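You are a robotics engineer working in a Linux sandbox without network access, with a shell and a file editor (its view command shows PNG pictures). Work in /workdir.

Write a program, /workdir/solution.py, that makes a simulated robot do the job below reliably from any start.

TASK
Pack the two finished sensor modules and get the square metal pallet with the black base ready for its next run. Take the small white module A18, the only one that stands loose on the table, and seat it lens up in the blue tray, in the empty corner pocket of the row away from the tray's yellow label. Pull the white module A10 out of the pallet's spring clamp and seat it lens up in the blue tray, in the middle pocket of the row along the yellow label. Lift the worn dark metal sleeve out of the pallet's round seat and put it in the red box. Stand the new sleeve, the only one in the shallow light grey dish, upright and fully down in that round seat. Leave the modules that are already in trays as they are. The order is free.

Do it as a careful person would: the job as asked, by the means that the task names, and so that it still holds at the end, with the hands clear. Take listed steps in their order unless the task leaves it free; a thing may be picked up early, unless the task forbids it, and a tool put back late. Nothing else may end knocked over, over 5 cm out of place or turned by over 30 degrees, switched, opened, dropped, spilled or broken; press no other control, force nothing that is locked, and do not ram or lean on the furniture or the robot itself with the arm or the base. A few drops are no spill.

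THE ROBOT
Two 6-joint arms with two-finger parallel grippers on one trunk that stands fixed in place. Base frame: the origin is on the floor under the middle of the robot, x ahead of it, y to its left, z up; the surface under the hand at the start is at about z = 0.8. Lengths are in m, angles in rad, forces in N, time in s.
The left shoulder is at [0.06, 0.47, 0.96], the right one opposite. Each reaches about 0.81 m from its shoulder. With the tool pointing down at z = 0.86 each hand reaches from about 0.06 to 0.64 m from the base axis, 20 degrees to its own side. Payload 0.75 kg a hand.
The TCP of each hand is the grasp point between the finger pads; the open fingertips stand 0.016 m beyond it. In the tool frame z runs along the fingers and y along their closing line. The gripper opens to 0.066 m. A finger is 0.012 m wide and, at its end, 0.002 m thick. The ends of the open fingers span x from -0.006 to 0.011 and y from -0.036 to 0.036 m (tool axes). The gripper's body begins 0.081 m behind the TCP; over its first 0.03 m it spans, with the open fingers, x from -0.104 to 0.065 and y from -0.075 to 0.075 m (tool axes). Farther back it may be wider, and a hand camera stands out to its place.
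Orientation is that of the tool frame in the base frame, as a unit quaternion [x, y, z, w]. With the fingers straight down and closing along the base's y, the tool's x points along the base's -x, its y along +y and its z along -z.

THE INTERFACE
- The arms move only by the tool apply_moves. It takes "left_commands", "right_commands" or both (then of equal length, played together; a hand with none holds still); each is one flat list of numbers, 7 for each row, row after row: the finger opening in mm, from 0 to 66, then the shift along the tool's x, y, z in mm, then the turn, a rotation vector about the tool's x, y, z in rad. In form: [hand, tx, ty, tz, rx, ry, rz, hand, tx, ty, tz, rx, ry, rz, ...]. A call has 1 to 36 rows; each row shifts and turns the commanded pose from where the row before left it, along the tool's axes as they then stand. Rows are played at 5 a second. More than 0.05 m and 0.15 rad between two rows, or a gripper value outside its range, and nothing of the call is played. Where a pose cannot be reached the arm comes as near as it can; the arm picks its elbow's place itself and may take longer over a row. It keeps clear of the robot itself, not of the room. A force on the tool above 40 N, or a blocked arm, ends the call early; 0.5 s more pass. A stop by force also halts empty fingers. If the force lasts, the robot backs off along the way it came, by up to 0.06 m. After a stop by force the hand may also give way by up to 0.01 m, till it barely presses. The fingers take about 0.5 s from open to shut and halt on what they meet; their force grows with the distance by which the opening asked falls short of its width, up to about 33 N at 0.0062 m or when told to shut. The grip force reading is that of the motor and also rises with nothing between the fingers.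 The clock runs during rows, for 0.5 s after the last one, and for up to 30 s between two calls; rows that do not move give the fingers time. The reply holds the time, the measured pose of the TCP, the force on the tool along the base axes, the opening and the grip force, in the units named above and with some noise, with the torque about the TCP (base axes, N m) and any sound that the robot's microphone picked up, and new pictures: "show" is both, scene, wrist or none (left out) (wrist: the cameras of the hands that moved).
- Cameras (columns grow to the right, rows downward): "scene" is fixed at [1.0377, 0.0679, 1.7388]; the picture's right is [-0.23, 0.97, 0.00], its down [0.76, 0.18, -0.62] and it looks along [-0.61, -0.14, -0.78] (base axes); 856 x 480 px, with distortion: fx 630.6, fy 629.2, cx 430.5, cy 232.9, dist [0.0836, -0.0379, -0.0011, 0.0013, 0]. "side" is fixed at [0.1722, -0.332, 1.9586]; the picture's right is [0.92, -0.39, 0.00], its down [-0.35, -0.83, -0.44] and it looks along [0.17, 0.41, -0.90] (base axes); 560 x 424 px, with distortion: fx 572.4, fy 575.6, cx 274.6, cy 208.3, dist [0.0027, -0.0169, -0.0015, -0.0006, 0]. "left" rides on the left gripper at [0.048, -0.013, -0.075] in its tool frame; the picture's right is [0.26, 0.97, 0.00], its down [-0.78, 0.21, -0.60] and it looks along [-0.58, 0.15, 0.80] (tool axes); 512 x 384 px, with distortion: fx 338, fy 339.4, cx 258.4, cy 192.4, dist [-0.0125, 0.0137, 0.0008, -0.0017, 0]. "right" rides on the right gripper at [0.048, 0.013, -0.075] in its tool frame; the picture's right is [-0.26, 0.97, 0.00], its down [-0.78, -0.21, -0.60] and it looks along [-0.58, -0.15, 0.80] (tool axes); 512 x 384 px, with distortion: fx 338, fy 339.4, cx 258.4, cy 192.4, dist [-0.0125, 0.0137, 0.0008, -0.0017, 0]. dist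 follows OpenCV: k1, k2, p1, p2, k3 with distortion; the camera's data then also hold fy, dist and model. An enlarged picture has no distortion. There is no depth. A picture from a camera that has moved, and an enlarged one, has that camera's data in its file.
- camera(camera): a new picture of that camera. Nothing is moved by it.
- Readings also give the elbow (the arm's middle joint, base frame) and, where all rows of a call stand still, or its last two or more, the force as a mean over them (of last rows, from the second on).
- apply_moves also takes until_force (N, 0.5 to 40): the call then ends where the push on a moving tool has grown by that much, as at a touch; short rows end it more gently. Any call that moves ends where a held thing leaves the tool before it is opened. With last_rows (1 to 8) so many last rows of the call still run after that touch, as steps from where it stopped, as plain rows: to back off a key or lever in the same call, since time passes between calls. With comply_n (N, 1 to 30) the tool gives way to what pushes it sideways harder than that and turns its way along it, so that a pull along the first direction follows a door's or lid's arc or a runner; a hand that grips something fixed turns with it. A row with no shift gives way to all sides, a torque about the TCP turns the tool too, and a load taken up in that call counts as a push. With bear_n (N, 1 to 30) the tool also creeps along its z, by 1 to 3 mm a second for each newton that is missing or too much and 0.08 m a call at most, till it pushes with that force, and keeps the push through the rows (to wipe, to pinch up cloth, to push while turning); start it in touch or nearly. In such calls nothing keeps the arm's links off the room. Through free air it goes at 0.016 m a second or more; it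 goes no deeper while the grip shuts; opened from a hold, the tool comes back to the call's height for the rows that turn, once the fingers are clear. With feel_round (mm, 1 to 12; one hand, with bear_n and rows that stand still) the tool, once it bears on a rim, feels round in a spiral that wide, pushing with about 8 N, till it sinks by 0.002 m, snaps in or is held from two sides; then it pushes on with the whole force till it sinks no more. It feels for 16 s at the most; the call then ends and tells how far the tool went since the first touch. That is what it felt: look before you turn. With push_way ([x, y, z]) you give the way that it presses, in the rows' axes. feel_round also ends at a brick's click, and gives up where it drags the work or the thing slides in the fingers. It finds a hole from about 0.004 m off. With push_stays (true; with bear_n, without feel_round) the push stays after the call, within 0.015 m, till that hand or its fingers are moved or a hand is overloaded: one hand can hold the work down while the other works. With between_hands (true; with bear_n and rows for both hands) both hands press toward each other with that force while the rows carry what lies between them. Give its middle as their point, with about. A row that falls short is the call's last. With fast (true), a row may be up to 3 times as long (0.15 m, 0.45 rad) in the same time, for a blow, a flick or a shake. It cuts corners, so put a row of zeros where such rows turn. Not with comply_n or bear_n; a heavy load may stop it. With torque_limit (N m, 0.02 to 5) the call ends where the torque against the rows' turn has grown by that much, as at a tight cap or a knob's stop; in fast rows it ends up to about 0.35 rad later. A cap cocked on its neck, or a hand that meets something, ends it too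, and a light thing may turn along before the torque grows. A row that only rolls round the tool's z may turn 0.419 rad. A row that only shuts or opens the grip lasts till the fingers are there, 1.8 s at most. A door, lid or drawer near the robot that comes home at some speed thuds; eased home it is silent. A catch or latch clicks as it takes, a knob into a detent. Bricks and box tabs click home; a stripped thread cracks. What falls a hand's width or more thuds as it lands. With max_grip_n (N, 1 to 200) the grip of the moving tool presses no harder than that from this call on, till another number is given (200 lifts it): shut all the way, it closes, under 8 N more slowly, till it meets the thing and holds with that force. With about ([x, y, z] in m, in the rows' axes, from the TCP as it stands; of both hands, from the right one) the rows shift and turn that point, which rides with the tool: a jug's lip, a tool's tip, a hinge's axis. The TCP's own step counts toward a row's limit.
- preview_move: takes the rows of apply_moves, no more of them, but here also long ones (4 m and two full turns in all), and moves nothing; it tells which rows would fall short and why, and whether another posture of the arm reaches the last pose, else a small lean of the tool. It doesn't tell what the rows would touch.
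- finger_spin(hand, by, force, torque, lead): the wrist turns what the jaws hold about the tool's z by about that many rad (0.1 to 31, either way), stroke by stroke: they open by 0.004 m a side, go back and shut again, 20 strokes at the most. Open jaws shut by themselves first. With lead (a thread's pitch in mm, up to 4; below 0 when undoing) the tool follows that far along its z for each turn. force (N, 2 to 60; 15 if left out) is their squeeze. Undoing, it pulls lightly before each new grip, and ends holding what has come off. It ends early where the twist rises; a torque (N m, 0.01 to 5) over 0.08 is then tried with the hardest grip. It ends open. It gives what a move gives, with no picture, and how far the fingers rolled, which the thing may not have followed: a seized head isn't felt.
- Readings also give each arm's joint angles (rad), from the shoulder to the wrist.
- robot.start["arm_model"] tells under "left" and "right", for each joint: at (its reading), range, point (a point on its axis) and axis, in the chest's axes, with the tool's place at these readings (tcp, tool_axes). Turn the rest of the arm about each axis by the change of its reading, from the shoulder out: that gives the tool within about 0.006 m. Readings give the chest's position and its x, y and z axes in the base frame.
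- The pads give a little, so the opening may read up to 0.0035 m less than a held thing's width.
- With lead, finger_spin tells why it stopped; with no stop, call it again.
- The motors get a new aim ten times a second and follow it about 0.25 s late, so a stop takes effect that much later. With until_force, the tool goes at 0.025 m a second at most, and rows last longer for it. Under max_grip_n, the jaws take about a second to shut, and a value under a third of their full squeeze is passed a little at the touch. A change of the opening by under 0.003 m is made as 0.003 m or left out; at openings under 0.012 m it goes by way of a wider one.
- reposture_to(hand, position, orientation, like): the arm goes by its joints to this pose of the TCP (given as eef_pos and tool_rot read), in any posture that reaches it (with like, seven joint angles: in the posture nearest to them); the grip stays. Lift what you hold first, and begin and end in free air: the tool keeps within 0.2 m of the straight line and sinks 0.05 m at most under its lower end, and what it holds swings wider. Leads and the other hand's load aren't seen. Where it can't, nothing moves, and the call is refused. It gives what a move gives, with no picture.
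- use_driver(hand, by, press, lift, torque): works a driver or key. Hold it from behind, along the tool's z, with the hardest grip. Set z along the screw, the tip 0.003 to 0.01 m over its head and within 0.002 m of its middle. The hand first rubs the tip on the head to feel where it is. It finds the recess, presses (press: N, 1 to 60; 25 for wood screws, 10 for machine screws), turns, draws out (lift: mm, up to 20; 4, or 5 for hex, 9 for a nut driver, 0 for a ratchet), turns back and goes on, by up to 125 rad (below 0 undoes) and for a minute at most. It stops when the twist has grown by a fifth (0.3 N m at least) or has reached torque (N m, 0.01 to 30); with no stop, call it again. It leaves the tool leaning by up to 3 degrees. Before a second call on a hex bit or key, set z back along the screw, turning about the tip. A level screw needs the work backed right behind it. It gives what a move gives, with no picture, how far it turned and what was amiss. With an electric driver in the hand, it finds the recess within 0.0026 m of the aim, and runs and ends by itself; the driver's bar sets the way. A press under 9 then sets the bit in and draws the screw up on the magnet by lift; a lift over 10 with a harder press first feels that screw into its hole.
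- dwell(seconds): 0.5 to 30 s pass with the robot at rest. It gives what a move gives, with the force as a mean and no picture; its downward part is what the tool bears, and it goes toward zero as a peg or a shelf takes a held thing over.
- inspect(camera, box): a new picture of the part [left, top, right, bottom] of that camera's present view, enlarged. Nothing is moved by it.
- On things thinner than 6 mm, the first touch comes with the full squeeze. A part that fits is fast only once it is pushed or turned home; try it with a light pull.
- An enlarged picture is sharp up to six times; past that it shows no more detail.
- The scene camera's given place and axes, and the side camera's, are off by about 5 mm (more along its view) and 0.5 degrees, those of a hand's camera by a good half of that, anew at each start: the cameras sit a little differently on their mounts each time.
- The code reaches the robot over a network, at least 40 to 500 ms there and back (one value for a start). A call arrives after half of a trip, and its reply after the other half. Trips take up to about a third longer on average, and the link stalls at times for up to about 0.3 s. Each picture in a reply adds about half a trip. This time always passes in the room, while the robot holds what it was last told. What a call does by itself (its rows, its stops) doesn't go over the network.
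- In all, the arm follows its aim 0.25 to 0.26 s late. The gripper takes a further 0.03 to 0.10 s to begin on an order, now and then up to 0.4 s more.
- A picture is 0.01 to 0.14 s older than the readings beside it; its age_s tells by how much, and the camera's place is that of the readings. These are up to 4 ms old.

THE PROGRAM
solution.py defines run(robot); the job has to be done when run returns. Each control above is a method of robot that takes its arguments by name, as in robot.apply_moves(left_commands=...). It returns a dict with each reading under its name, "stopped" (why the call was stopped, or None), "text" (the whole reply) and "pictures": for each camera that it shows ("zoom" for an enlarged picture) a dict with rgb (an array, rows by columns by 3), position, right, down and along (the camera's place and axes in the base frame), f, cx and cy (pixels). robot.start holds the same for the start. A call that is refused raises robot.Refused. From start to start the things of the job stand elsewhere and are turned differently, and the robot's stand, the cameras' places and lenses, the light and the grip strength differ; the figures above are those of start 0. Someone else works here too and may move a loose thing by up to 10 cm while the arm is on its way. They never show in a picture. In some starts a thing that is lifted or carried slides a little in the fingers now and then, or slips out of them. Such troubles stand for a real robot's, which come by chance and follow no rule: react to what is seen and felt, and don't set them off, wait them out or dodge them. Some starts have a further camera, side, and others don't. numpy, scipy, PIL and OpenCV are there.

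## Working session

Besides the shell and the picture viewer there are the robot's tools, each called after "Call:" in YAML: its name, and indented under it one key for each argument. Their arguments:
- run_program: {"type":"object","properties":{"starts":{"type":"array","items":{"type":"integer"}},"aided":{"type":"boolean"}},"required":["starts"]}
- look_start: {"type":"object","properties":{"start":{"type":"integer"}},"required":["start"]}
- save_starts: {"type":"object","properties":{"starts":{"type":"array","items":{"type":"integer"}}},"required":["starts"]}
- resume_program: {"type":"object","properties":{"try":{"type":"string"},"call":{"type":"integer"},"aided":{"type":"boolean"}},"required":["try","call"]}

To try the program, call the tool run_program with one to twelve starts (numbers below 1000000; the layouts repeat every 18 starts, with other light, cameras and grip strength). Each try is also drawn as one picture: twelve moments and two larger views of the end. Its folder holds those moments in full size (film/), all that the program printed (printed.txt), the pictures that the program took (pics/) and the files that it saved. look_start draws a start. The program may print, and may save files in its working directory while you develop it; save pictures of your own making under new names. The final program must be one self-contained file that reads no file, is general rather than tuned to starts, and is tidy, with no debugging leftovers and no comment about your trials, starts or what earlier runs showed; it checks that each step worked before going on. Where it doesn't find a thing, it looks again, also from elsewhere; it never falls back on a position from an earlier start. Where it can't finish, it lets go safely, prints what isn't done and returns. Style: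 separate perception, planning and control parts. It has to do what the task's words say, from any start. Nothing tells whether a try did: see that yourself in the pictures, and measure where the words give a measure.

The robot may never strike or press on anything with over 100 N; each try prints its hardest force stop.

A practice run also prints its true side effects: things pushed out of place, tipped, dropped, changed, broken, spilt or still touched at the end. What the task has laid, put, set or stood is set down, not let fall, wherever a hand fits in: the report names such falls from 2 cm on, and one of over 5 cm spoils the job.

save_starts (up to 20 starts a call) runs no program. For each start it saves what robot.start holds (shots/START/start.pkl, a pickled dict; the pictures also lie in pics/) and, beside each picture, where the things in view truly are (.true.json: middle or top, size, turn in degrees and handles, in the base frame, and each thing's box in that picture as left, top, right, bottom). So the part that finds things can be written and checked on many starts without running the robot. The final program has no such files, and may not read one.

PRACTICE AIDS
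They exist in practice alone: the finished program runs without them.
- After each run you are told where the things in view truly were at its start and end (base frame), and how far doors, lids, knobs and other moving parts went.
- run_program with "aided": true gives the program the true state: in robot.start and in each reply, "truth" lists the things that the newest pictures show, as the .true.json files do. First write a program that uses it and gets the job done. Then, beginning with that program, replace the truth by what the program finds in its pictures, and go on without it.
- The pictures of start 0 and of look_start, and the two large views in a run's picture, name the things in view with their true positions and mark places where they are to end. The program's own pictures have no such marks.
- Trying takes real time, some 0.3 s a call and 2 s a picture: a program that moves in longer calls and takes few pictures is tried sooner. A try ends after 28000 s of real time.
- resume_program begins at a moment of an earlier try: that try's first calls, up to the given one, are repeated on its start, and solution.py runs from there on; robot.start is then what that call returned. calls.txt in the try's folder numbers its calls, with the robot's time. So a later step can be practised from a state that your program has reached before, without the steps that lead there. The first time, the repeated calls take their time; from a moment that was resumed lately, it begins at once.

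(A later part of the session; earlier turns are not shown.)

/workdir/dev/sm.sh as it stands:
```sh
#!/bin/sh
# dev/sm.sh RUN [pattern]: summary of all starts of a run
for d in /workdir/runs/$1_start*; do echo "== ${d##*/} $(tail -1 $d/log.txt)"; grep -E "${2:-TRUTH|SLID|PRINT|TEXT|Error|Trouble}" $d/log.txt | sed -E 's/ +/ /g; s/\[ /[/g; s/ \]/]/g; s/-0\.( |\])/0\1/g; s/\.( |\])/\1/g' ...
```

Call:
run_program:
  starts: [7,10,13,18,19,20,21,22,23,24,25,26]
  aided: true

```text
start 7: the program ran to its end; ended at 548 s after 176 calls; force stops 0; side effects: module on the floor; module was dropped, not set down; picture: runs/014_start7/film.png
truly, at the start (base frame, m): sensor module middle [0.602, 0.033, 0.814], turned -109.0 degrees; blue module tray back right pocket top [0.522, -0.124, 0.805], turned -90.0 degrees; sensor module middle [0.455, 0.126, 0.872], turned -90.0 degrees; blue module tray front middle pocket top [0.468, -0.07, 0.805], turned -90.0 degrees; worn lens sleeve middle [0.506, 0.142, 0.858], turned -90.0 degrees; red reject box middle [0.379, 0.405, 0.817], turned 142.0 degrees; lens sleeve middle [0.68, 0.185, 0.815], turned -90.0 degrees; round pallet seat top [0.506, 0.142, 0.847], turned -90.0 degrees; nest jaw middle [0.465, 0.095, 0.852], slid to 0.0004 (shut 0.0, open 0.006); blue module tray middle [0.495, -0.07, 0.807], turned -90.0 degrees; sensor module middle [0.522, -0.016, 0.819], turned -90.0 degrees; workpiece pallet middle [0.485, 0.13, 0.835], turned -90.0 degrees; pressure knob middle [0.635, 0.37, 0.866], turned to 0.0 degrees (shut -90.0, open 45.0); air valve lever middle [0.635, 0.471, 0.865], turned to 0.0 degrees (shut 0.0, open 90.0); sleeve dish middle [0.68, 0.185, 0.808], turned -86.0 degrees
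truly, at the end (base frame, m): blue module tray back right pocket top [0.522, -0.124, 0.805], turned -90.0 degrees; sensor module middle [0.468, -0.07, 0.819], turned 90.0 degrees; blue module tray front middle pocket top [0.468, -0.07, 0.805], turned -90.0 degrees; worn lens sleeve middle [0.375, 0.405, 0.815], turned -86.0 degrees; red reject box middle [0.379, 0.405, 0.817], turned 142.0 degrees; lens sleeve middle [0.506, 0.142, 0.858], turned -177.0 degrees; round pallet seat top [0.506, 0.142, 0.847], turned -90.0 degrees; nest jaw middle [0.465, 0.095, 0.852], slid to -0.0 (shut 0.0, open 0.006); workpiece pallet middle [0.485, 0.13, 0.835], turned -90.0 degrees; trim dial middle [0.6, -0.468, 0.849], turned to 0.0 degrees (shut -90.0, open 90.0); pressure knob middle [0.635, 0.37, 0.866], turned to 0.0 degrees (shut -90.0, open 45.0)
truly, parts that move: nest jaw slides from 0 (shut) to 6 (open) mm: 0.4 at the start, -0 to 0.5 on the way, -0 at the end; pressure knob turns from -90 (shut) to 45 (open) degrees: 0 at the start, 0 to 0 on the way, 0 at the end; air valve lever turns from 0 (shut) to 90 (open) degrees: 0 at the start, 0 to 0 on the way, 0 at the end; trim dial turns from -90 (shut) to 90 (open) degrees: 0 at the start, 0 to 0 on the way, 0 at the end; alcohol dispenser dish slides from 0 (shut) to 5 (open) mm: -0 at the start, -0 to -0 on the way, -0 at the end; right spares door turns from 0 (shut) to 110 (open) degrees: 0 at the start, 0 to 0 on the way, 0 at the end; pallet stopper slides from 0 (shut) to 12 (open) mm: -0 at the start, -0 to -0 on the way, -0 at the end; store button slides from 0 (shut) to 3 (open) mm: -0 at the start, -0 to -0 on the way, -0 at the end
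A18 does not sit between the fingers as planned
the right arm cannot reach that far
A18 does not sit between the fingers as planned
A18 does not sit between the fingers as planned
the fingers did not close on A18
A18 is not where it was
A18 is not where it was
A18 cannot be found
Not done: A18

start 10: the program ran to its end; ended at 406 s after 102 calls; force stops 0; side effects: none; picture: runs/014_start10/film.png
truly, at the start (base frame, m): sensor module middle [0.564, 0.072, 0.814], turned 140.0 degrees; blue module tray back right pocket top [0.441, -0.124, 0.805], turned -90.0 degrees; sensor module middle [0.374, 0.126, 0.872], turned -90.0 degrees; blue module tray front middle pocket top [0.387, -0.07, 0.805], turned -90.0 degrees; worn lens sleeve middle [0.425, 0.142, 0.858], turned -90.0 degrees; red reject box middle [0.312, 0.386, 0.817], turned 146.0 degrees; lens sleeve middle [0.599, 0.185, 0.815], turned -90.0 degrees; round pallet seat top [0.425, 0.142, 0.847], turned -90.0 degrees; blue module tray middle [0.414, -0.07, 0.807], turned -90.0 degrees; sensor module middle [0.441, -0.016, 0.819], turned -90.0 degrees; pressure knob middle [0.535, 0.37, 0.866], turned to 0.0 degrees (shut -90.0, open 45.0); nest jaw middle [0.384, 0.095, 0.852], slid to 0.0004 (shut 0.0, open 0.006); air valve lever middle [0.535, 0.471, 0.865], turned to 0.0 degrees (shut 0.0, open 90.0); workpiece pallet middle [0.404, 0.13, 0.835], turned -90.0 degrees; alcohol dispenser dish middle [0.515, 0.6, 0.863], slid to -0.0 (shut 0.0, open 0.005); alcohol dispenser middle [0.515, 0.6, 0.827], turned -90.0 degrees
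truly, at the end (base frame, m): sensor module middle [0.441, -0.125, 0.819], turned -90.0 degrees; blue module tray back right pocket top [0.441, -0.124, 0.805], turned -90.0 degrees; sensor module middle [0.387, -0.069, 0.819], turned -90.0 degrees; blue module tray front middle pocket top [0.387, -0.07, 0.805], turned -90.0 degrees; worn lens sleeve middle [0.311, 0.384, 0.815], turned -63.0 degrees; red reject box middle [0.312, 0.386, 0.817], turned 145.0 degrees; lens sleeve middle [0.424, 0.142, 0.858], turned -78.0 degrees; round pallet seat top [0.425, 0.142, 0.847], turned -90.0 degrees; trim dial middle [0.5, -0.468, 0.849], turned to 0.0 degrees (shut -90.0, open 90.0); pressure knob middle [0.535, 0.37, 0.866], turned to 0.0 degrees (shut -90.0, open 45.0); air valve lever middle [0.535, 0.471, 0.865], turned to 0.0 degrees (shut 0.0, open 90.0); store button middle [0.492, -0.522, 0.843], slid to -0.0 (shut 0.0, open 0.003); workpiece pallet middle [0.404, 0.13, 0.835], turned -90.0 degrees; nest jaw middle [0.384, 0.095, 0.852], slid to -0.0 (shut 0.0, open 0.006); return button middle [0.494, -0.652, 0.855], slid to -0.0 (shut 0.0, open 0.003); tester hood middle [0.618, -0.505, 0.868], turned to -0.0 degrees (shut 0.0, open 105.0)
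truly, parts that move: pressure knob turns from -90 (shut) to 45 (open) degrees: 0 at the start, 0 to 0 on the way, 0 at the end; nest jaw slides from 0 (shut) to 6 (open) mm: 0.4 at the start, -0 to 0.6 on the way, -0 at the end; air valve lever turns from 0 (shut) to 90 (open) degrees: 0 at the start, 0 to 0 on the way, 0 at the end; alcohol dispenser dish slides from 0 (shut) to 5 (open) mm: -0 at the start, -0 to -0 on the way, -0 at the end; return button slides from 0 (shut) to 3 (open) mm: -0 at the start, -0 to -0 on the way, -0 at the end; tester hood turns from 0 (shut) to 105 (open) degrees: -0 at the start, -0 to -0 on the way, -0 at the end; trim dial turns from -90 (shut) to 90 (open) degrees: 0 at the start, 0 to 0 on the way, 0 at the end; store button slides from 0 (shut) to 3 (open) mm: -0 at the start, -0 to -0 on the way, -0 at the end

start 13: the program ran to its end; ended at 300 s after 81 calls; force stops 0; side effects: none; picture: runs/014_start13/film.png
truly, at the start (base frame, m): sensor module middle [0.427, -0.081, 0.814], turned 25.0 degrees; blue module tray back right pocket top [0.351, -0.174, 0.805], turned -90.0 degrees; sensor module middle [0.284, 0.076, 0.872], turned -90.0 degrees; blue module tray front middle pocket top [0.297, -0.12, 0.805], turned -90.0 degrees; worn lens sleeve middle [0.335, 0.092, 0.858], turned -90.0 degrees; red reject box middle [0.347, 0.353, 0.817], turned -57.0 degrees; lens sleeve middle [0.509, 0.135, 0.815], turned -90.0 degrees; round pallet seat top [0.335, 0.092, 0.847], turned -90.0 degrees; nest jaw middle [0.294, 0.045, 0.852], slid to 0.0004 (shut 0.0, open 0.006); workpiece pallet middle [0.314, 0.08, 0.835], turned -90.0 degrees; sensor module middle [0.351, -0.066, 0.819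], turned -90.0 degrees; blue module tray middle [0.324, -0.12, 0.807], turned -90.0 degrees; sleeve dish middle [0.509, 0.135, 0.808], turned -86.0 degrees; sensor module middle [0.511, -0.319, 0.819], turned -88.0 degrees; pressure knob middle [0.585, 0.32, 0.866], turned to 0.0 degrees (shut -90.0, open 45.0); hex key middle [0.614, 0.12, 0.802], turned -78.0 degrees
truly, at the end (base frame, m): sensor module middle [0.35, -0.174, 0.819], turned 90.0 degrees; blue module tray back right pocket top [0.351, -0.174, 0.805], turned -90.0 degrees; sensor module middle [0.297, -0.12, 0.819], turned 90.0 degrees; blue module tray front middle pocket top [0.297, -0.12, 0.805], turned -90.0 degrees; worn lens sleeve middle [0.343, 0.352, 0.815], turned -86.0 degrees; red reject box middle [0.347, 0.353, 0.817], turned -57.0 degrees; lens sleeve middle [0.334, 0.091, 0.858], turned -63.0 degrees; round pallet seat top [0.335, 0.092, 0.847], turned -90.0 degrees; sensor module middle [0.512, -0.373, 0.819], turned -88.0 degrees; sensor module middle [0.511, -0.319, 0.819], turned -88.0 degrees; sensor module middle [0.513, -0.427, 0.819], turned -88.0 degrees; blue module tray middle [0.324, -0.12, 0.807], turned -90.0 degrees; workpiece pallet middle [0.314, 0.08, 0.835], turned -90.0 degrees; air valve lever middle [0.585, 0.421, 0.865], turned to 0.0 degrees (shut 0.0, open 90.0); pressure knob middle [0.585, 0.32, 0.866], turned to 0.0 degrees (shut -90.0, open 45.0); black module tray middle [0.539, -0.372, 0.807], turned -88.0 degrees
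truly, parts that move: nest jaw slides from 0 (shut) to 6 (open) mm: 0.4 at the start, -0 to 0.6 on the way, -0 at the end; pressure knob turns from -90 (shut) to 45 (open) degrees: 0 at the start, 0 to 0 on the way, 0 at the end; air valve lever turns from 0 (shut) to 90 (open) degrees: 0 at the start, 0 to 0 on the way, 0 at the end; alcohol dispenser dish slides from 0 (shut) to 5 (open) mm: -0 at the start, -0 to -0 on the way, -0 at the end

start 18: the program ran to its end; ended at 386 s after 97 calls; force stops 0; side effects: none; picture: runs/014_start18/film.png
truly, at the start (base frame, m): sensor module middle [0.564, -0.031, 0.814], turned 37.0 degrees; blue module tray back right pocket top [0.448, -0.124, 0.805], turned -90.0 degrees; sensor module middle [0.381, 0.126, 0.872], turned -90.0 degrees; blue module tray front middle pocket top [0.394, -0.07, 0.805], turned -90.0 degrees; worn lens sleeve middle [0.432, 0.142, 0.858], turned -90.0 degrees; red reject box middle [0.408, 0.353, 0.817], turned -44.0 degrees; lens sleeve middle [0.606, 0.185, 0.815], turned -90.0 degrees; round pallet seat top [0.432, 0.142, 0.847], turned -90.0 degrees; nest jaw middle [0.391, 0.095, 0.852], slid to 0.0004 (shut 0.0, open 0.006); workpiece pallet middle [0.411, 0.13, 0.835], turned -90.0 degrees; return button middle [0.544, -0.652, 0.855], slid to -0.0 (shut 0.0, open 0.003); feed button middle [0.544, -0.705, 0.855], slid to -0.0 (shut 0.0, open 0.003); emergency stop button middle [0.56, -0.772, 0.881], slid to 0.0 (shut 0.0, open 0.007); test button middle [0.542, -0.555, 0.843], slid to -0.0 (shut 0.0, open 0.003); nest switch middle [0.595, -0.65, 0.861], turned to 0.0 degrees (shut 0.0, open 90.0); store button middle [0.542, -0.522, 0.843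], slid to -0.0 (shut 0.0, open 0.003)
truly, at the end (base frame, m): sensor module middle [0.449, -0.124, 0.819], turned 91.0 degrees; blue module tray back right pocket top [0.448, -0.124, 0.805], turned -90.0 degrees; sensor module middle [0.393, -0.07, 0.819], turned -90.0 degrees; blue module tray front middle pocket top [0.394, -0.07, 0.805], turned -90.0 degrees; worn lens sleeve middle [0.404, 0.351, 0.815], turned -73.0 degrees; red reject box middle [0.408, 0.353, 0.817], turned -44.0 degrees; lens sleeve middle [0.431, 0.142, 0.858], turned -75.0 degrees; round pallet seat top [0.432, 0.142, 0.847], turned -90.0 degrees; workpiece pallet middle [0.411, 0.13, 0.835], turned -90.0 degrees; nest jaw middle [0.391, 0.095, 0.852], slid to -0.0 (shut 0.0, open 0.006); trim dial middle [0.55, -0.468, 0.849], turned to 0.0 degrees (shut -90.0, open 90.0); pressure knob middle [0.585, 0.37, 0.866], turned to 0.0 degrees (shut -90.0, open 45.0); store button middle [0.542, -0.522, 0.843], slid to -0.0 (shut 0.0, open 0.003); air valve lever middle [0.585, 0.471, 0.865], turned to 0.0 degrees (shut 0.0, open 90.0); test button middle [0.542, -0.555, 0.843], slid to -0.0 (shut 0.0, open 0.003)
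truly, parts that move: nest jaw slides from 0 (shut) to 6 (open) mm: 0.4 at the start, -0 to 0.5 on the way, -0 at the end; return button slides from 0 (shut) to 3 (open) mm: -0 at the start, -0 to -0 on the way, -0 at the end; feed button slides from 0 (shut) to 3 (open) mm: -0 at the start, -0 to -0 on the way, -0 at the end; emergency stop button slides from 0 (shut) to 7 (open) mm: 0 at the start, 0 to 0 on the way, 0 at the end; test button slides from 0 (shut) to 3 (open) mm: -0 at the start, -0 to -0 on the way, -0 at the end; nest switch turns from 0 (shut) to 90 (open) degrees: 0 at the start, 0 to 0 on the way, 0 at the end; store button slides from 0 (shut) to 3 (open) mm: -0 at the start, -0 to -0 on the way, -0 at the end; trim dial turns from -90 (shut) to 90 (open) degrees: 0 at the start, 0 to 0 on the way, 0 at the end

start 19: the program ran to its end; ended at 418 s after 114 calls; force stops 0; side effects: none; picture: runs/014_start19/film.png
truly, at the start (base frame, m): sensor module middle [0.602, 0.039, 0.814], turned -76.0 degrees; blue module tray back right pocket top [0.362, -0.124, 0.805], turned -90.0 degrees; sensor module middle [0.295, 0.126, 0.872], turned -90.0 degrees; blue module tray front middle pocket top [0.308, -0.07, 0.805], turned -90.0 degrees; worn lens sleeve middle [0.346, 0.142, 0.858], turned -90.0 degrees; red reject box middle [0.323, 0.372, 0.817], turned -167.0 degrees; lens sleeve middle [0.52, 0.185, 0.815], turned -90.0 degrees; round pallet seat top [0.346, 0.142, 0.847], turned -90.0 degrees; sensor module middle [0.362, -0.016, 0.819], turned -90.0 degrees; blue module tray middle [0.335, -0.07, 0.807], turned -90.0 degrees; nest jaw middle [0.305, 0.095, 0.852], slid to 0.0004 (shut 0.0, open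 0.006); workpiece pallet middle [0.325, 0.13, 0.835], turned -90.0 degrees; sensor module middle [0.522, -0.269, 0.819], turned -89.0 degrees; sleeve dish middle [0.52, 0.185, 0.808], turned -86.0 degrees; pressure knob middle [0.585, 0.37, 0.866], turned to 0.0 degrees (shut -90.0, open 45.0); sensor module middle [0.576, -0.267, 0.819], turned -89.0 degrees
truly, at the end (base frame, m): sensor module middle [0.363, -0.123, 0.819], turned -91.0 degrees; blue module tray back right pocket top [0.362, -0.122, 0.805], turned -90.0 degrees; sensor module middle [0.308, -0.068, 0.819], turned 90.0 degrees; blue module tray front middle pocket top [0.308, -0.068, 0.805], turned -90.0 degrees; worn lens sleeve middle [0.32, 0.371, 0.815], turned -45.0 degrees; red reject box middle [0.323, 0.372, 0.817], turned -167.0 degrees; lens sleeve middle [0.346, 0.142, 0.858], turned -61.0 degrees; round pallet seat top [0.346, 0.142, 0.847], turned -90.0 degrees; workpiece pallet middle [0.325, 0.13, 0.835], turned -90.0 degrees; nest jaw middle [0.305, 0.095, 0.852], slid to -0.0 (shut 0.0, open 0.006); sensor module middle [0.524, -0.377, 0.819], turned -89.0 degrees; sensor module middle [0.523, -0.323, 0.819], turned -89.0 degrees; trim dial middle [0.55, -0.468, 0.849], turned to 0.0 degrees (shut -90.0, open 90.0); pressure knob middle [0.585, 0.37, 0.866], turned to 0.0 degrees (shut -90.0, open 45.0); sensor module middle [0.522, -0.269, 0.819], turned -89.0 degrees; air valve lever middle [0.585, 0.471, 0.865], turned to 0.0 degrees (shut 0.0, open 90.0)
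truly, parts that move: nest jaw slides from 0 (shut) to 6 (open) mm: 0.4 at the start, -0 to 0.6 on the way, -0 at the end; pressure knob turns from -90 (shut) to 45 (open) degrees: 0 at the start, 0 to 0 on the way, 0 at the end; trim dial turns from -90 (shut) to 90 (open) degrees: 0 at the start, 0 to 0 on the way, 0 at the end; air valve lever turns from 0 (shut) to 90 (open) degrees: 0 at the start, 0 to 0 on the way, 0 at the end; store button slides from 0 (shut) to 3 (open) mm: -0 at the start, -0 to -0 on the way, -0 at the end; alcohol dispenser dish slides from 0 (shut) to 5 (open) mm: -0 at the start, -0 to -0 on the way, -0 at the end
A10 does not go down into its place

start 20: the program ran to its end; ended at 415 s after 107 calls; force stops 0; side effects: none; picture: runs/014_start20/film.png
truly, at the start (base frame, m): sensor module middle [0.517, -0.031, 0.814], turned 176.0 degrees; blue module tray back right pocket top [0.369, -0.124, 0.805], turned -90.0 degrees; sensor module middle [0.302, 0.126, 0.872], turned -90.0 degrees; blue module tray front middle pocket top [0.315, -0.07, 0.805], turned -90.0 degrees; worn lens sleeve middle [0.353, 0.142, 0.858], turned -90.0 degrees; red reject box middle [0.418, 0.42, 0.817], turned 123.0 degrees; lens sleeve middle [0.527, 0.185, 0.815], turned -90.0 degrees; round pallet seat top [0.353, 0.142, 0.847], turned -90.0 degrees; sensor module middle [0.369, -0.016, 0.819], turned -90.0 degrees; nest jaw middle [0.312, 0.095, 0.852], slid to 0.0004 (shut 0.0, open 0.006); blue module tray middle [0.342, -0.07, 0.807], turned -90.0 degrees; workpiece pallet middle [0.332, 0.13, 0.835], turned -90.0 degrees; pressure knob middle [0.585, 0.37, 0.866], turned to 0.0 degrees (shut -90.0,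 open 45.0); sleeve dish middle [0.527, 0.185, 0.808], turned -86.0 degrees; sensor module middle [0.583, -0.267, 0.819], turned -88.0 degrees; air valve lever middle [0.585, 0.471, 0.865], turned to 0.0 degrees (shut 0.0, open 90.0)
truly, at the end (base frame, m): sensor module middle [0.368, -0.123, 0.819], turned -90.0 degrees; blue module tray back right pocket top [0.369, -0.124, 0.805], turned -90.0 degrees; sensor module middle [0.315, -0.071, 0.819], turned 90.0 degrees; blue module tray front middle pocket top [0.315, -0.07, 0.805], turned -90.0 degrees; worn lens sleeve middle [0.415, 0.419, 0.815], turned -70.0 degrees; red reject box middle [0.418, 0.42, 0.817], turned 123.0 degrees; lens sleeve middle [0.353, 0.143, 0.858], turned -90.0 degrees; round pallet seat top [0.353, 0.142, 0.847], turned -90.0 degrees; workpiece pallet middle [0.332, 0.13, 0.835], turned -90.0 degrees; nest jaw middle [0.312, 0.095, 0.852], slid to -0.0 (shut 0.0, open 0.006); trim dial middle [0.55, -0.468, 0.849], turned to 0.0 degrees (shut -90.0, open 90.0); sensor module middle [0.531, -0.377, 0.819], turned -88.0 degrees; pressure knob middle [0.585, 0.37, 0.866], turned to 0.0 degrees (shut -90.0, open 45.0); sensor module middle [0.53, -0.323, 0.819], turned -88.0 degrees; sensor module middle [0.529, -0.269, 0.819], turned -88.0 degrees; air valve lever middle [0.585, 0.471, 0.865], turned to 0.0 degrees (shut 0.0, open 90.0)
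truly, parts that move: nest jaw slides from 0 (shut) to 6 (open) mm: 0.4 at the start, -0 to 0.6 on the way, -0 at the end; pressure knob turns from -90 (shut) to 45 (open) degrees: 0 at the start, 0 to 0 on the way, 0 at the end; air valve lever turns from 0 (shut) to 90 (open) degrees: 0 at the start, 0 to 0 on the way, 0 at the end; trim dial turns from -90 (shut) to 90 (open) degrees: 0 at the start, 0 to 0 on the way, 0 at the end; store button slides from 0 (shut) to 3 (open) mm: -0 at the start, -0 to -0 on the way, -0 at the end; alcohol dispenser dish slides from 0 (shut) to 5 (open) mm: -0 at the start, -0 to -0 on the way, -0 at the end
A18 is not where it was

start 21: the program ran to its end; ended at 315 s after 92 calls; force stops 0; side effects: none; picture: runs/014_start21/film.png
truly, at the start (base frame, m): sensor module middle [0.484, -0.002, 0.814], turned 19.0 degrees; blue module tray back right pocket top [0.327, -0.124, 0.805], turned -90.0 degrees; sensor module middle [0.26, 0.126, 0.872], turned -90.0 degrees; blue module tray front middle pocket top [0.273, -0.07, 0.805], turned -90.0 degrees; worn lens sleeve middle [0.311, 0.142, 0.858], turned -90.0 degrees; red reject box middle [0.317, 0.416, 0.817], turned 7.0 degrees; lens sleeve middle [0.485, 0.185, 0.815], turned -90.0 degrees; round pallet seat top [0.311, 0.142, 0.847], turned -90.0 degrees; sensor module middle [0.327, -0.016, 0.819], turned -90.0 degrees; nest jaw middle [0.27, 0.095, 0.852], slid to 0.0004 (shut 0.0, open 0.006); blue module tray middle [0.3, -0.07, 0.807], turned -90.0 degrees; workpiece pallet middle [0.29, 0.13, 0.835], turned -90.0 degrees; sleeve dish middle [0.485, 0.185, 0.808], turned -86.0 degrees; sensor module middle [0.487, -0.269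, 0.819], turned -88.0 degrees; hex key middle [0.59, 0.17, 0.802], turned -78.0 degrees; sensor module middle [0.541, -0.267, 0.819], turned -88.0 degrees
truly, at the end (base frame, m): sensor module middle [0.328, -0.123, 0.819], turned -90.0 degrees; blue module tray back right pocket top [0.327, -0.124, 0.805], turned -90.0 degrees; sensor module middle [0.273, -0.07, 0.819], turned 90.0 degrees; blue module tray front middle pocket top [0.273, -0.07, 0.805], turned -90.0 degrees; worn lens sleeve middle [0.314, 0.415, 0.815], turned -52.0 degrees; red reject box middle [0.317, 0.416, 0.817], turned 7.0 degrees; lens sleeve middle [0.31, 0.142, 0.858], turned -75.0 degrees; round pallet seat top [0.311, 0.142, 0.847], turned -90.0 degrees; pressure knob middle [0.535, 0.37, 0.866], turned to 0.0 degrees (shut -90.0, open 45.0); trim dial middle [0.5, -0.468, 0.849], turned to 0.0 degrees (shut -90.0, open 90.0); workpiece pallet middle [0.29, 0.13, 0.835], turned -90.0 degrees; air valve lever middle [0.535, 0.471, 0.865], turned to 0.0 degrees (shut 0.0, open 90.0); sensor module middle [0.489, -0.377, 0.819], turned -88.0 degrees; sensor module middle [0.488, -0.323, 0.819], turned -88.0 degrees; nest jaw middle [0.27, 0.095, 0.852], slid to -0.0 (shut 0.0, open 0.006); store button middle [0.492, -0.522, 0.843], slid to -0.0 (shut 0.0, open 0.003)
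truly, parts that move: nest jaw slides from 0 (shut) to 6 (open) mm: 0.4 at the start, -0 to 0.6 on the way, -0 at the end; pressure knob turns from -90 (shut) to 45 (open) degrees: 0 at the start, 0 to 0 on the way, 0 at the end; air valve lever turns from 0 (shut) to 90 (open) degrees: 0 at the start, 0 to 0 on the way, 0 at the end; trim dial turns from -90 (shut) to 90 (open) degrees: 0 at the start, 0 to 0 on the way, 0 at the end; store button slides from 0 (shut) to 3 (open) mm: -0 at the start, -0 to -0 on the way, -0 at the end; alcohol dispenser dish slides from 0 (shut) to 5 (open) mm: -0 at the start, -0 to -0 on the way, -0 at the end

start 22: the program ran to its end; ended at 511 s after 155 calls; force stops 0; side effects: none; picture: runs/014_start22/film.png
truly, at the start (base frame, m): sensor module middle [0.45, 0.037, 0.814], turned -74.0 degrees; blue module tray back right pocket top [0.363, -0.124, 0.805], turned -90.0 degrees; sensor module middle [0.296, 0.126, 0.872], turned -90.0 degrees; blue module tray front middle pocket top [0.309, -0.07, 0.805], turned -90.0 degrees; worn lens sleeve middle [0.347, 0.142, 0.858], turned -90.0 degrees; red reject box middle [0.334, 0.365, 0.817], turned -112.0 degrees; lens sleeve middle [0.521, 0.185, 0.815], turned -90.0 degrees; round pallet seat top [0.347, 0.142, 0.847], turned -90.0 degrees; sensor module middle [0.363, -0.016, 0.819], turned -90.0 degrees; nest jaw middle [0.306, 0.095, 0.852], slid to 0.0004 (shut 0.0, open 0.006); blue module tray middle [0.336, -0.07, 0.807], turned -90.0 degrees; workpiece pallet middle [0.326, 0.13, 0.835], turned -90.0 degrees; sleeve dish middle [0.521, 0.185, 0.808], turned -86.0 degrees; sensor module middle [0.523, -0.269, 0.819], turned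 -89.0 degrees; hex key middle [0.626, 0.17, 0.802], turned -78.0 degrees; sensor module middle [0.577, -0.267, 0.819], turned -89.0 degrees
truly, at the end (base frame, m): sensor module middle [0.362, -0.123, 0.819], turned 89.0 degrees; blue module tray back right pocket top [0.361, -0.122, 0.805], turned -91.0 degrees; sensor module middle [0.308, -0.068, 0.819], turned -92.0 degrees; blue module tray front middle pocket top [0.308, -0.067, 0.805], turned -91.0 degrees; worn lens sleeve middle [0.33, 0.364, 0.815], turned 14.0 degrees; red reject box middle [0.334, 0.365, 0.817], turned -112.0 degrees; lens sleeve middle [0.346, 0.142, 0.858], turned -72.0 degrees; round pallet seat top [0.347, 0.142, 0.847], turned -90.0 degrees; workpiece pallet middle [0.326, 0.13, 0.835], turned -90.0 degrees; nest jaw middle [0.306, 0.095, 0.852], slid to -0.0 (shut 0.0, open 0.006); sensor module middle [0.525, -0.377, 0.819], turned -89.0 degrees; trim dial middle [0.55, -0.468, 0.849], turned to 0.0 degrees (shut -90.0, open 90.0); pressure knob middle [0.585, 0.37, 0.866], turned to 0.0 degrees (shut -90.0, open 45.0); sensor module middle [0.524, -0.323, 0.819], turned -89.0 degrees; air valve lever middle [0.585, 0.471, 0.865], turned to 0.0 degrees (shut 0.0, open 90.0); sensor module middle [0.523, -0.269, 0.819], turned -89.0 degrees
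truly, parts that move: nest jaw slides from 0 (shut) to 6 (open) mm: 0.4 at the start, -0 to 0.6 on the way, -0 at the end; pressure knob turns from -90 (shut) to 45 (open) degrees: 0 at the start, 0 to 0 on the way, 0 at the end; air valve lever turns from 0 (shut) to 90 (open) degrees: 0 at the start, 0 to 0 on the way, 0 at the end; trim dial turns from -90 (shut) to 90 (open) degrees: 0 at the start, 0 to 0 on the way, 0 at the end; alcohol dispenser dish slides from 0 (shut) to 5 (open) mm: -0 at the start, -0 to -0 on the way, -0 at the end
A10 does not go down into its place
A10 does not go down into its place
new is not where it was

start 23: the program ran to its end; ended at 395 s after 110 calls; force stops 0; side effects: none; picture: runs/014_start23/film.png
truly, at the start (base frame, m): sensor module middle [0.575, 0.077, 0.814], turned 3.0 degrees; blue module tray back right pocket top [0.425, -0.124, 0.805], turned -90.0 degrees; sensor module middle [0.358, 0.126, 0.872], turned -90.0 degrees; blue module tray front middle pocket top [0.371, -0.07, 0.805], turned -90.0 degrees; worn lens sleeve middle [0.409, 0.142, 0.858], turned -90.0 degrees; red reject box middle [0.312, 0.339, 0.817], turned -100.0 degrees; lens sleeve middle [0.583, 0.185, 0.815], turned -90.0 degrees; round pallet seat top [0.409, 0.142, 0.847], turned -90.0 degrees; nest jaw middle [0.368, 0.095, 0.852], slid to 0.0004 (shut 0.0, open 0.006); sensor module middle [0.425, -0.016, 0.819], turned -90.0 degrees; blue module tray middle [0.398, -0.07, 0.807], turned -90.0 degrees; pressure knob middle [0.535, 0.37, 0.866], turned to 0.0 degrees (shut -90.0, open 45.0); workpiece pallet middle [0.388, 0.13, 0.835], turned -90.0 degrees; air valve lever middle [0.535, 0.471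, 0.865], turned to 0.0 degrees (shut 0.0, open 90.0); sleeve dish middle [0.583, 0.185, 0.808], turned -86.0 degrees; alcohol dispenser dish middle [0.515, 0.6, 0.863], slid to -0.0 (shut 0.0, open 0.005)
truly, at the end (base frame, m): sensor module middle [0.424, -0.125, 0.819], turned 90.0 degrees; blue module tray back right pocket top [0.424, -0.124, 0.805], turned -90.0 degrees; sensor module middle [0.371, -0.069, 0.819], turned -91.0 degrees; blue module tray front middle pocket top [0.37, -0.07, 0.805], turned -90.0 degrees; worn lens sleeve middle [0.309, 0.336, 0.815], turned -122.0 degrees; red reject box middle [0.312, 0.339, 0.817], turned -100.0 degrees; lens sleeve middle [0.409, 0.141, 0.858], turned -87.0 degrees; round pallet seat top [0.409, 0.142, 0.847], turned -90.0 degrees; pressure knob middle [0.535, 0.37, 0.866], turned to 0.0 degrees (shut -90.0, open 45.0); trim dial middle [0.5, -0.468, 0.849], turned to 0.0 degrees (shut -90.0, open 90.0); air valve lever middle [0.535, 0.471, 0.865], turned to 0.0 degrees (shut 0.0, open 90.0); store button middle [0.492, -0.522, 0.843], slid to -0.0 (shut 0.0, open 0.003); workpiece pallet middle [0.388, 0.13, 0.835], turned -90.0 degrees; nest jaw middle [0.368, 0.095, 0.852], slid to -0.0 (shut 0.0, open 0.006); alcohol dispenser dish middle [0.515, 0.6, 0.863], slid to -0.0 (shut 0.0, open 0.005); alcohol dispenser middle [0.515, 0.6, 0.827], turned -90.0 degrees
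truly, parts that move: nest jaw slides from 0 (shut) to 6 (open) mm: 0.4 at the start, -0 to 0.6 on the way, -0 at the end; pressure knob turns from -90 (shut) to 45 (open) degrees: 0 at the start, 0 to 0 on the way, 0 at the end; air valve lever turns from 0 (shut) to 90 (open) degrees: 0 at the start, 0 to 0 on the way, 0 at the end; alcohol dispenser dish slides from 0 (shut) to 5 (open) mm: -0 at the start, -0 to -0 on the way, -0 at the end; trim dial turns from -90 (shut) to 90 (open) degrees: 0 at the start, 0 to 0 on the way, 0 at the end; store button slides from 0 (shut) to 3 (open) mm: -0 at the start, -0 to -0 on the way, -0 at the end; pallet stopper slides from 0 (shut) to 12 (open) mm: -0 at the start, -0 to -0 on the way, -0 at the end; test button slides from 0 (shut) to 3 (open) mm: -0 at the start, -0 to -0 on the way, -0 at the end

start 24: the program ran to its end; ended at 301 s after 86 calls; force stops 0; side effects: none; picture: runs/014_start24/film.png
truly, at the start (base frame, m): sensor module middle [0.493, -0.086, 0.814], turned 79.0 degrees; blue module tray back right pocket top [0.348, -0.074, 0.805], turned -90.0 degrees; sensor module middle [0.281, 0.176, 0.872], turned -90.0 degrees; blue module tray front middle pocket top [0.294, -0.02, 0.805], turned -90.0 degrees; worn lens sleeve middle [0.332, 0.192, 0.858], turned -90.0 degrees; red reject box middle [0.363, 0.466, 0.817], turned 84.0 degrees; lens sleeve middle [0.506, 0.235, 0.815], turned -90.0 degrees; round pallet seat top [0.332, 0.192, 0.847], turned -90.0 degrees; return button middle [0.544, -0.602, 0.855], slid to -0.0 (shut 0.0, open 0.003); feed button middle [0.544, -0.655, 0.855], slid to -0.0 (shut 0.0, open 0.003); emergency stop button middle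 [0.56, -0.722, 0.881], slid to 0.0 (shut 0.0, open 0.007); test button middle [0.542, -0.505, 0.843], slid to -0.0 (shut 0.0, open 0.003); pressure knob middle [0.585, 0.42, 0.866], turned to 0.0 degrees (shut -90.0, open 45.0); nest switch middle [0.595, -0.6, 0.861], turned to 0.0 degrees (shut 0.0, open 90.0); air valve lever middle [0.585, 0.521, 0.865], turned to 0.0 degrees (shut 0.0, open 90.0); sleeve dish middle [0.506, 0.235, 0.808], turned -86.0 degrees
truly, at the end (base frame, m): sensor module middle [0.347, -0.075, 0.819], turned 89.0 degrees; blue module tray back right pocket top [0.347, -0.074, 0.805], turned -90.0 degrees; sensor module middle [0.294, -0.021, 0.819], turned -90.0 degrees; blue module tray front middle pocket top [0.293, -0.02, 0.805], turned -90.0 degrees; worn lens sleeve middle [0.36, 0.464, 0.815], turned 31.0 degrees; red reject box middle [0.363, 0.466, 0.817], turned 84.0 degrees; lens sleeve middle [0.332, 0.191, 0.858], turned -76.0 degrees; round pallet seat top [0.332, 0.192, 0.847], turned -90.0 degrees; workpiece pallet middle [0.311, 0.18, 0.835], turned -90.0 degrees; nest jaw middle [0.291, 0.145, 0.852], slid to -0.0 (shut 0.0, open 0.006); sensor module middle [0.51, -0.327, 0.819], turned -89.0 degrees; trim dial middle [0.55, -0.418, 0.849], turned to 0.0 degrees (shut -90.0, open 90.0); sensor module middle [0.509, -0.273, 0.819], turned -89.0 degrees; store button middle [0.542, -0.472, 0.843], slid to -0.0 (shut 0.0, open 0.003); pressure knob middle [0.585, 0.42, 0.866], turned to 0.0 degrees (shut -90.0, open 45.0); test button middle [0.542, -0.505, 0.843], slid to -0.0 (shut 0.0, open 0.003)
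truly, parts that move: return button slides from 0 (shut) to 3 (open) mm: -0 at the start, -0 to -0 on the way, -0 at the end; feed button slides from 0 (shut) to 3 (open) mm: -0 at the start, -0 to -0 on the way, -0 at the end; emergency stop button slides from 0 (shut) to 7 (open) mm: 0 at the start, 0 to 0 on the way, 0 at the end; test button slides from 0 (shut) to 3 (open) mm: -0 at the start, -0 to -0 on the way, -0 at the end; pressure knob turns from -90 (shut) to 45 (open) degrees: 0 at the start, 0 to 0 on the way, 0 at the end; nest switch turns from 0 (shut) to 90 (open) degrees: 0 at the start, 0 to 0 on the way, 0 at the end; air valve lever turns from 0 (shut) to 90 (open) degrees: 0 at the start, 0 to 0 on the way, 0 at the end; main switch turns from 0 (shut) to 90 (open) degrees: 90 at the start, 90 to 90 on the way, 90 at the end

start 25: the program ran to its end; ended at 531 s after 161 calls; force stops 0; side effects: module on the floor; module was dropped, not set down; picture: runs/014_start25/film.png
truly, at the start (base frame, m): sensor module middle [0.602, 0.033, 0.814], turned -109.0 degrees; blue module tray back right pocket top [0.522, -0.124, 0.805], turned -90.0 degrees; sensor module middle [0.455, 0.126, 0.872], turned -90.0 degrees; blue module tray front middle pocket top [0.468, -0.07, 0.805], turned -90.0 degrees; worn lens sleeve middle [0.506, 0.142, 0.858], turned -90.0 degrees; red reject box middle [0.379, 0.405, 0.817], turned 142.0 degrees; lens sleeve middle [0.68, 0.185, 0.815], turned -90.0 degrees; round pallet seat top [0.506, 0.142, 0.847], turned -90.0 degrees; nest jaw middle [0.465, 0.095, 0.852], slid to 0.0004 (shut 0.0, open 0.006); blue module tray middle [0.495, -0.07, 0.807], turned -90.0 degrees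; sensor module middle [0.522, -0.016, 0.819], turned -90.0 degrees; workpiece pallet middle [0.485, 0.13, 0.835], turned -90.0 degrees; pressure knob middle [0.635, 0.37, 0.866], turned to 0.0 degrees (shut -90.0, open 45.0); air valve lever middle [0.635, 0.471, 0.865], turned to 0.0 degrees (shut 0.0, open 90.0)
truly, at the end (base frame, m): blue module tray back right pocket top [0.52, -0.125, 0.805], turned -89.0 degrees; sensor module middle [0.464, -0.071, 0.819], turned 91.0 degrees; blue module tray front middle pocket top [0.465, -0.072, 0.805], turned -89.0 degrees; worn lens sleeve middle [0.376, 0.404, 0.815], turned -84.0 degrees; red reject box middle [0.379, 0.405, 0.817], turned 142.0 degrees; lens sleeve middle [0.506, 0.141, 0.858], turned -74.0 degrees; round pallet seat top [0.506, 0.142, 0.847], turned -90.0 degrees; nest jaw middle [0.465, 0.095, 0.852], slid to -0.0 (shut 0.0, open 0.006); workpiece pallet middle [0.485, 0.13, 0.835], turned -90.0 degrees; trim dial middle [0.6, -0.468, 0.849], turned to 0.0 degrees (shut -90.0, open 90.0); pressure knob middle [0.635, 0.37, 0.866], turned to 0.0 degrees (shut -90.0, open 45.0); store button middle [0.592, -0.522, 0.843], slid to -0.0 (shut 0.0, open 0.003)
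truly, parts that move: nest jaw slides from 0 (shut) to 6 (open) mm: 0.4 at the start, -0 to 0.5 on the way, -0 at the end; pressure knob turns from -90 (shut) to 45 (open) degrees: 0 at the start, 0 to 0 on the way, 0 at the end; air valve lever turns from 0 (shut) to 90 (open) degrees: 0 at the start, 0 to 0 on the way, 0 at the end; trim dial turns from -90 (shut) to 90 (open) degrees: 0 at the start, 0 to 0 on the way, 0 at the end; alcohol dispenser dish slides from 0 (shut) to 5 (open) mm: -0 at the start, -0 to -0 on the way, -0 at the end; right spares door turns from 0 (shut) to 110 (open) degrees: 0 at the start, 0 to 0 on the way, 0 at the end; store button slides from 0 (shut) to 3 (open) mm: -0 at the start, -0 to -0 on the way, -0 at the end; pallet stopper slides from 0 (shut) to 12 (open) mm: -0 at the start, -0 to -0 on the way, -0 at the end
A18 does not sit between the fingers as planned
the right arm cannot reach that far
A18 is not where it was
A18 cannot be found
Not done: A18

start 26: the program ran to its end; ended at 297 s after 71 calls; force stops 0; side effects: none; picture: runs/014_start26/film.png
truly, at the start (base frame, m): sensor module middle [0.576, -0.017, 0.814], turned -140.0 degrees; blue module tray back right pocket top [0.347, -0.124, 0.805], turned -90.0 degrees; sensor module middle [0.28, 0.126, 0.872], turned -90.0 degrees; blue module tray front middle pocket top [0.293, -0.07, 0.805], turned -90.0 degrees; worn lens sleeve middle [0.331, 0.142, 0.858], turned -90.0 degrees; red reject box middle [0.414, 0.36, 0.817], turned 171.0 degrees; lens sleeve middle [0.505, 0.185, 0.815], turned -90.0 degrees; round pallet seat top [0.331, 0.142, 0.847], turned -90.0 degrees; blue module tray middle [0.32, -0.07, 0.807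], turned -90.0 degrees; sensor module middle [0.347, -0.016, 0.819], turned -90.0 degrees; nest jaw middle [0.29, 0.095, 0.852], slid to 0.0004 (shut 0.0, open 0.006); workpiece pallet middle [0.31, 0.13, 0.835], turned -90.0 degrees; sensor module middle [0.507, -0.269, 0.819], turned -88.0 degrees; sensor module middle [0.561, -0.267, 0.819], turned -88.0 degrees; sensor module middle [0.508, -0.323, 0.819], turned -88.0 degrees; sleeve dish middle [0.505, 0.185, 0.808], turned -86.0 degrees
truly, at the end (base frame, m): sensor module middle [0.596, -0.082, 0.814], turned -145.0 degrees; blue module tray back right pocket top [0.347, -0.124, 0.805], turned -90.0 degrees; sensor module middle [0.293, -0.07, 0.819], turned 90.0 degrees; blue module tray front middle pocket top [0.293, -0.07, 0.805], turned -90.0 degrees; worn lens sleeve middle [0.411, 0.359, 0.815], turned -54.0 degrees; red reject box middle [0.414, 0.36, 0.817], turned 171.0 degrees; lens sleeve middle [0.331, 0.142, 0.858], turned -89.0 degrees; round pallet seat top [0.331, 0.142, 0.847], turned -90.0 degrees; workpiece pallet middle [0.31, 0.13, 0.835], turned -90.0 degrees; nest jaw middle [0.29, 0.095, 0.852], slid to -0.0 (shut 0.0, open 0.006); sensor module middle [0.509, -0.377, 0.819], turned -88.0 degrees; sensor module middle [0.508, -0.323, 0.819], turned -88.0 degrees; trim dial middle [0.55, -0.468, 0.849], turned to 0.0 degrees (shut -90.0, open 90.0); sensor module middle [0.507, -0.269, 0.819], turned -88.0 degrees; pressure knob middle [0.585, 0.37, 0.866], turned to 0.0 degrees (shut -90.0, open 45.0); store button middle [0.542, -0.522, 0.843], slid to -0.0 (shut 0.0, open 0.003)
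truly, parts that move: nest jaw slides from 0 (shut) to 6 (open) mm: 0.4 at the start, -0 to 0.6 on the way, -0 at the end; trim dial turns from -90 (shut) to 90 (open) degrees: 0 at the start, 0 to 0 on the way, 0 at the end; pressure knob turns from -90 (shut) to 45 (open) degrees: 0 at the start, 0 to 0 on the way, 0 at the end; store button slides from 0 (shut) to 3 (open) mm: -0 at the start, -0 to -0 on the way, -0 at the end; air valve lever turns from 0 (shut) to 90 (open) degrees: 0 at the start, 0 to 0 on the way, 0 at the end; alcohol dispenser dish slides from 0 (shut) to 5 (open) mm: -0 at the start, -0 to -0 on the way, -0 at the end
A18 is not where it was
no way to bring A18 to its place
no way to bring A18 to its place
no way to bring A18 to its place
no way to bring A18 to its place
no way to bring A18 to its place
no way to bring A18 to its place
no way to bring A18 to its place
Not done: A18
```

```bash
cd /workdir; dev/sm.sh 014 "TRUTH|SLID|PRINT|TEXT|Error|PLAN A18" 120 12 | cut -c1-120 | head -120
```

```text
== 014_start10 [102] cpu 92
[45] PLAN A18 left w 22 tilt -20 to None [245 -65 800] yaw 60
[53] PLAN A18 left w 21 tilt -20 to None [275 -95 800] yaw 120
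[60] PLAN A18 right w 34 tilt 20 to tray [434.4 -119.6 804.7] yaw -90
[69] PLAN A18 right w 33 tilt 20 to tray [435.1 -118.8 804.6] yaw -91
== 014_start13 [81] cpu 83
[51] PLAN A18 right w 22 tilt 0 to tray [343.4 -171.5 804.7] yaw 90
[58] PLAN A18 right w 21 tilt 0 to tray [343.9 -172 804.8] yaw 90
== 014_start18 [97] cpu 89
[59] PLAN A18 right w 10 tilt 35 to tray [444.8 -125.8 804] yaw 90
[67] PLAN A18 right w 8 tilt 35 to tray [444.9 -125.7 804.1] yaw 90
== 014_start19 [114] cpu 96
[63] PRINT A10 does not go down into its place
[65] held A10 still 0.25 slid 0.46 [0 0 -3.4 1.4 0 -0.2] SLID true [-1 12 48] tilt 3
[72] PLAN A18 left w 22 tilt -40 to tray [347.6 -118.1 805.1] yaw -91
[80] PLAN A18 left w 21 tilt -40 to tray [347.6 -117.8 805.2] yaw -91
== 014_start20 [107] cpu 90
[45] PLAN A18 right w 22 tilt 30 to tray [363.2 -120.2 804.8] yaw -90
[51] TRUTH A18 moved [517 -31 814] [464 52 814] tilt 0 yaw -172.0
[51] PRINT A18 is not where it was
[56] PLAN A18 left w 22 tilt -10 to pallet [383.9 103.2 846.7] yaw 59
[66] PLAN A18 left w 21 tilt -10 to pallet [383.8 103.2 846.7] yaw -121
[73] PLAN A18 right w 22 tilt -30 to tray [362.7 -122.6 804.4] yaw -91
[84] PLAN A18 right w 21 tilt -30 to tray [363.2 -122.8 804.3] yaw -91
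== 014_start21 [92] cpu 76
[49] PLAN A18 right w 22 tilt 25 to tray [320.6 -117.3 805.1] yaw -91
[69] PLAN A18 right w 21 tilt 25 to tray [322.8 -118 805.1] yaw -90
== 014_start22 [155] cpu 127
[23] held worn still 0.32 slid 0.51 [1.3 -1.4 0.5 -4.2 -4.7 0] SLID true [12 -223 73] tilt 1
[26] held worn still 0.17 slid 0.33 [-1.3 1.4 -0.6 3.8 3.9 0] SLID true [-1 -2 11] tilt 5
[62] PRINT A10 does not go down into its place
[95] PLAN A18 left w 34 tilt -10 to None [425 295 800] yaw -30
[102] PLAN A18 left w 33 tilt -10 to None [425 295 800] yaw -30
[108] PLAN A18 left w 22 tilt 30 to tray [351.4 -114 805.1] yaw 88
[115] PLAN A18 left w 21 tilt 30 to tray [349.2 -113.5 805.1] yaw 88
[117] held A18 still 0.41 slid 0.70 [-0.2 0 -2.9 0.2 -2 0.2] SLID true [-1 -2 48] tilt 2
[128] TRUTH new moved [521 185 815] [520 215 815] tilt 0 yaw -89.0
[128] PRINT new is not where it was
== 014_start23 [110] cpu 96
[27] held worn still 0.05 slid 0.50 [-0.8 0.8 -2.4 2.3 2.5 0] SLID true [2 0 36] tilt 1
[31] TRUTH worn was held [309 338 817] [309 336 815] tilt 0 yaw -122.0
[49] PLAN A18 left w 22 tilt -30 to None [275 -125 800] yaw -90
[59] PLAN A18 left w 21 tilt -30 to None [275 -125 800] yaw -60
[67] PLAN A18 right w 34 tilt 15 to tray [424.4 -123.7 804.8] yaw 90
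[76] PLAN A18 right w 33 tilt 15 to tray [423.8 -123.1 804.6] yaw 90
== 014_start24 [86] cpu 73
[22] held worn still 0.20 slid 0.56 [1.7 -1.8 0.9 -5.7 -6.3 0] SLID true [-32 -273 73] tilt 3
[23] held worn still -0.28 slid 0.56 [-0.7 0.7 -2.6 1 1.3 0] SLID true [7 -4 35] tilt 5
[44] PLAN A18 right w 34 tilt 20 to tray [347.2 -67.3 805.1] yaw 90
[56] PLAN A18 right w 33 tilt 20 to tray [346.6 -68.6 805.2] yaw 90
== 014_start25 [161] cpu 119
[87] held A10 still 0.41 slid 0.60 [0.1 0.8 -1.3 4.1 -0.2 0] SLID true [0 0 14] tilt 5
[90] PLAN A18 right w 10 tilt -50 to tray [516.8 -128 804.3] yaw -90
[99] PRINT A18 does not sit between the fingers as planned
[101] PLAN A18 right w 10 tilt -45 to tray [516.6 -128.1 804.4] yaw -90
[105] PRINT the right arm cannot reach that far
[106] PLAN A18 right w 10 tilt 45 to None [245 -185 800] yaw 0
[116] PLAN A18 right w 9 tilt 45 to None [245 -185 800] yaw 30
[122] TRUTH A18 was held [250 -183 811] [250 -183 30] tilt 0 yaw 30.0
[122] TEXT ['heard: thud, thud']
[123] TRUTH A18 moved [250 -183 30] [250 -183 14] tilt 0 yaw 30.0
[123] PRINT A18 is not where it was
[143] PRINT A18 cannot be found
== 014_start26 [71] cpu 129
[50] PLAN A18 left w 34 tilt -40 to None [425 -65 800] yaw -150
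[53] TRUTH A18 moved [576 -17 814] [596 -82 814] tilt 0 yaw -145.0
[53] PRINT A18 is not where it was
[57] PRINT no way to bring A18 to its place
[57] PRINT Not done: A18
== 014_start7 [176] cpu 124
[25] held worn still 0.45 slid 0.62 [-0.1 0 -1.5 0.1 0.8 0] SLID true [-2 0 35] tilt 1
[64] PLAN A18 right w 10 tilt -50 to tray [521 -124.2 804.3] yaw -90
[70] PRINT A18 does not sit between the fingers as planned
[72] PLAN A18 right w 10 tilt -50 to tray [521.3 -124.4 804.4] yaw -90
[79] PRINT the right arm cannot reach that far
[80] PLAN A18 right w 10 tilt -50 to tray [521.3 -124.4 804.4] yaw -90
[89] PRINT A18 does not sit between the fingers as planned
[91] TRUTH A18 moved [603 31 814] [605 29 814] tilt 0 yaw -142.0
[91] PLAN A18 right w 10 tilt -50 to tray [518.8 -124.2 804.4] yaw -90
[98] PRINT A18 does not sit between the fingers as planned
[100] PLAN A18 right w 10 tilt -50 to tray [518.8 -124.4 804.4] yaw -90
[106] PRINT the fingers did not close on A18
```

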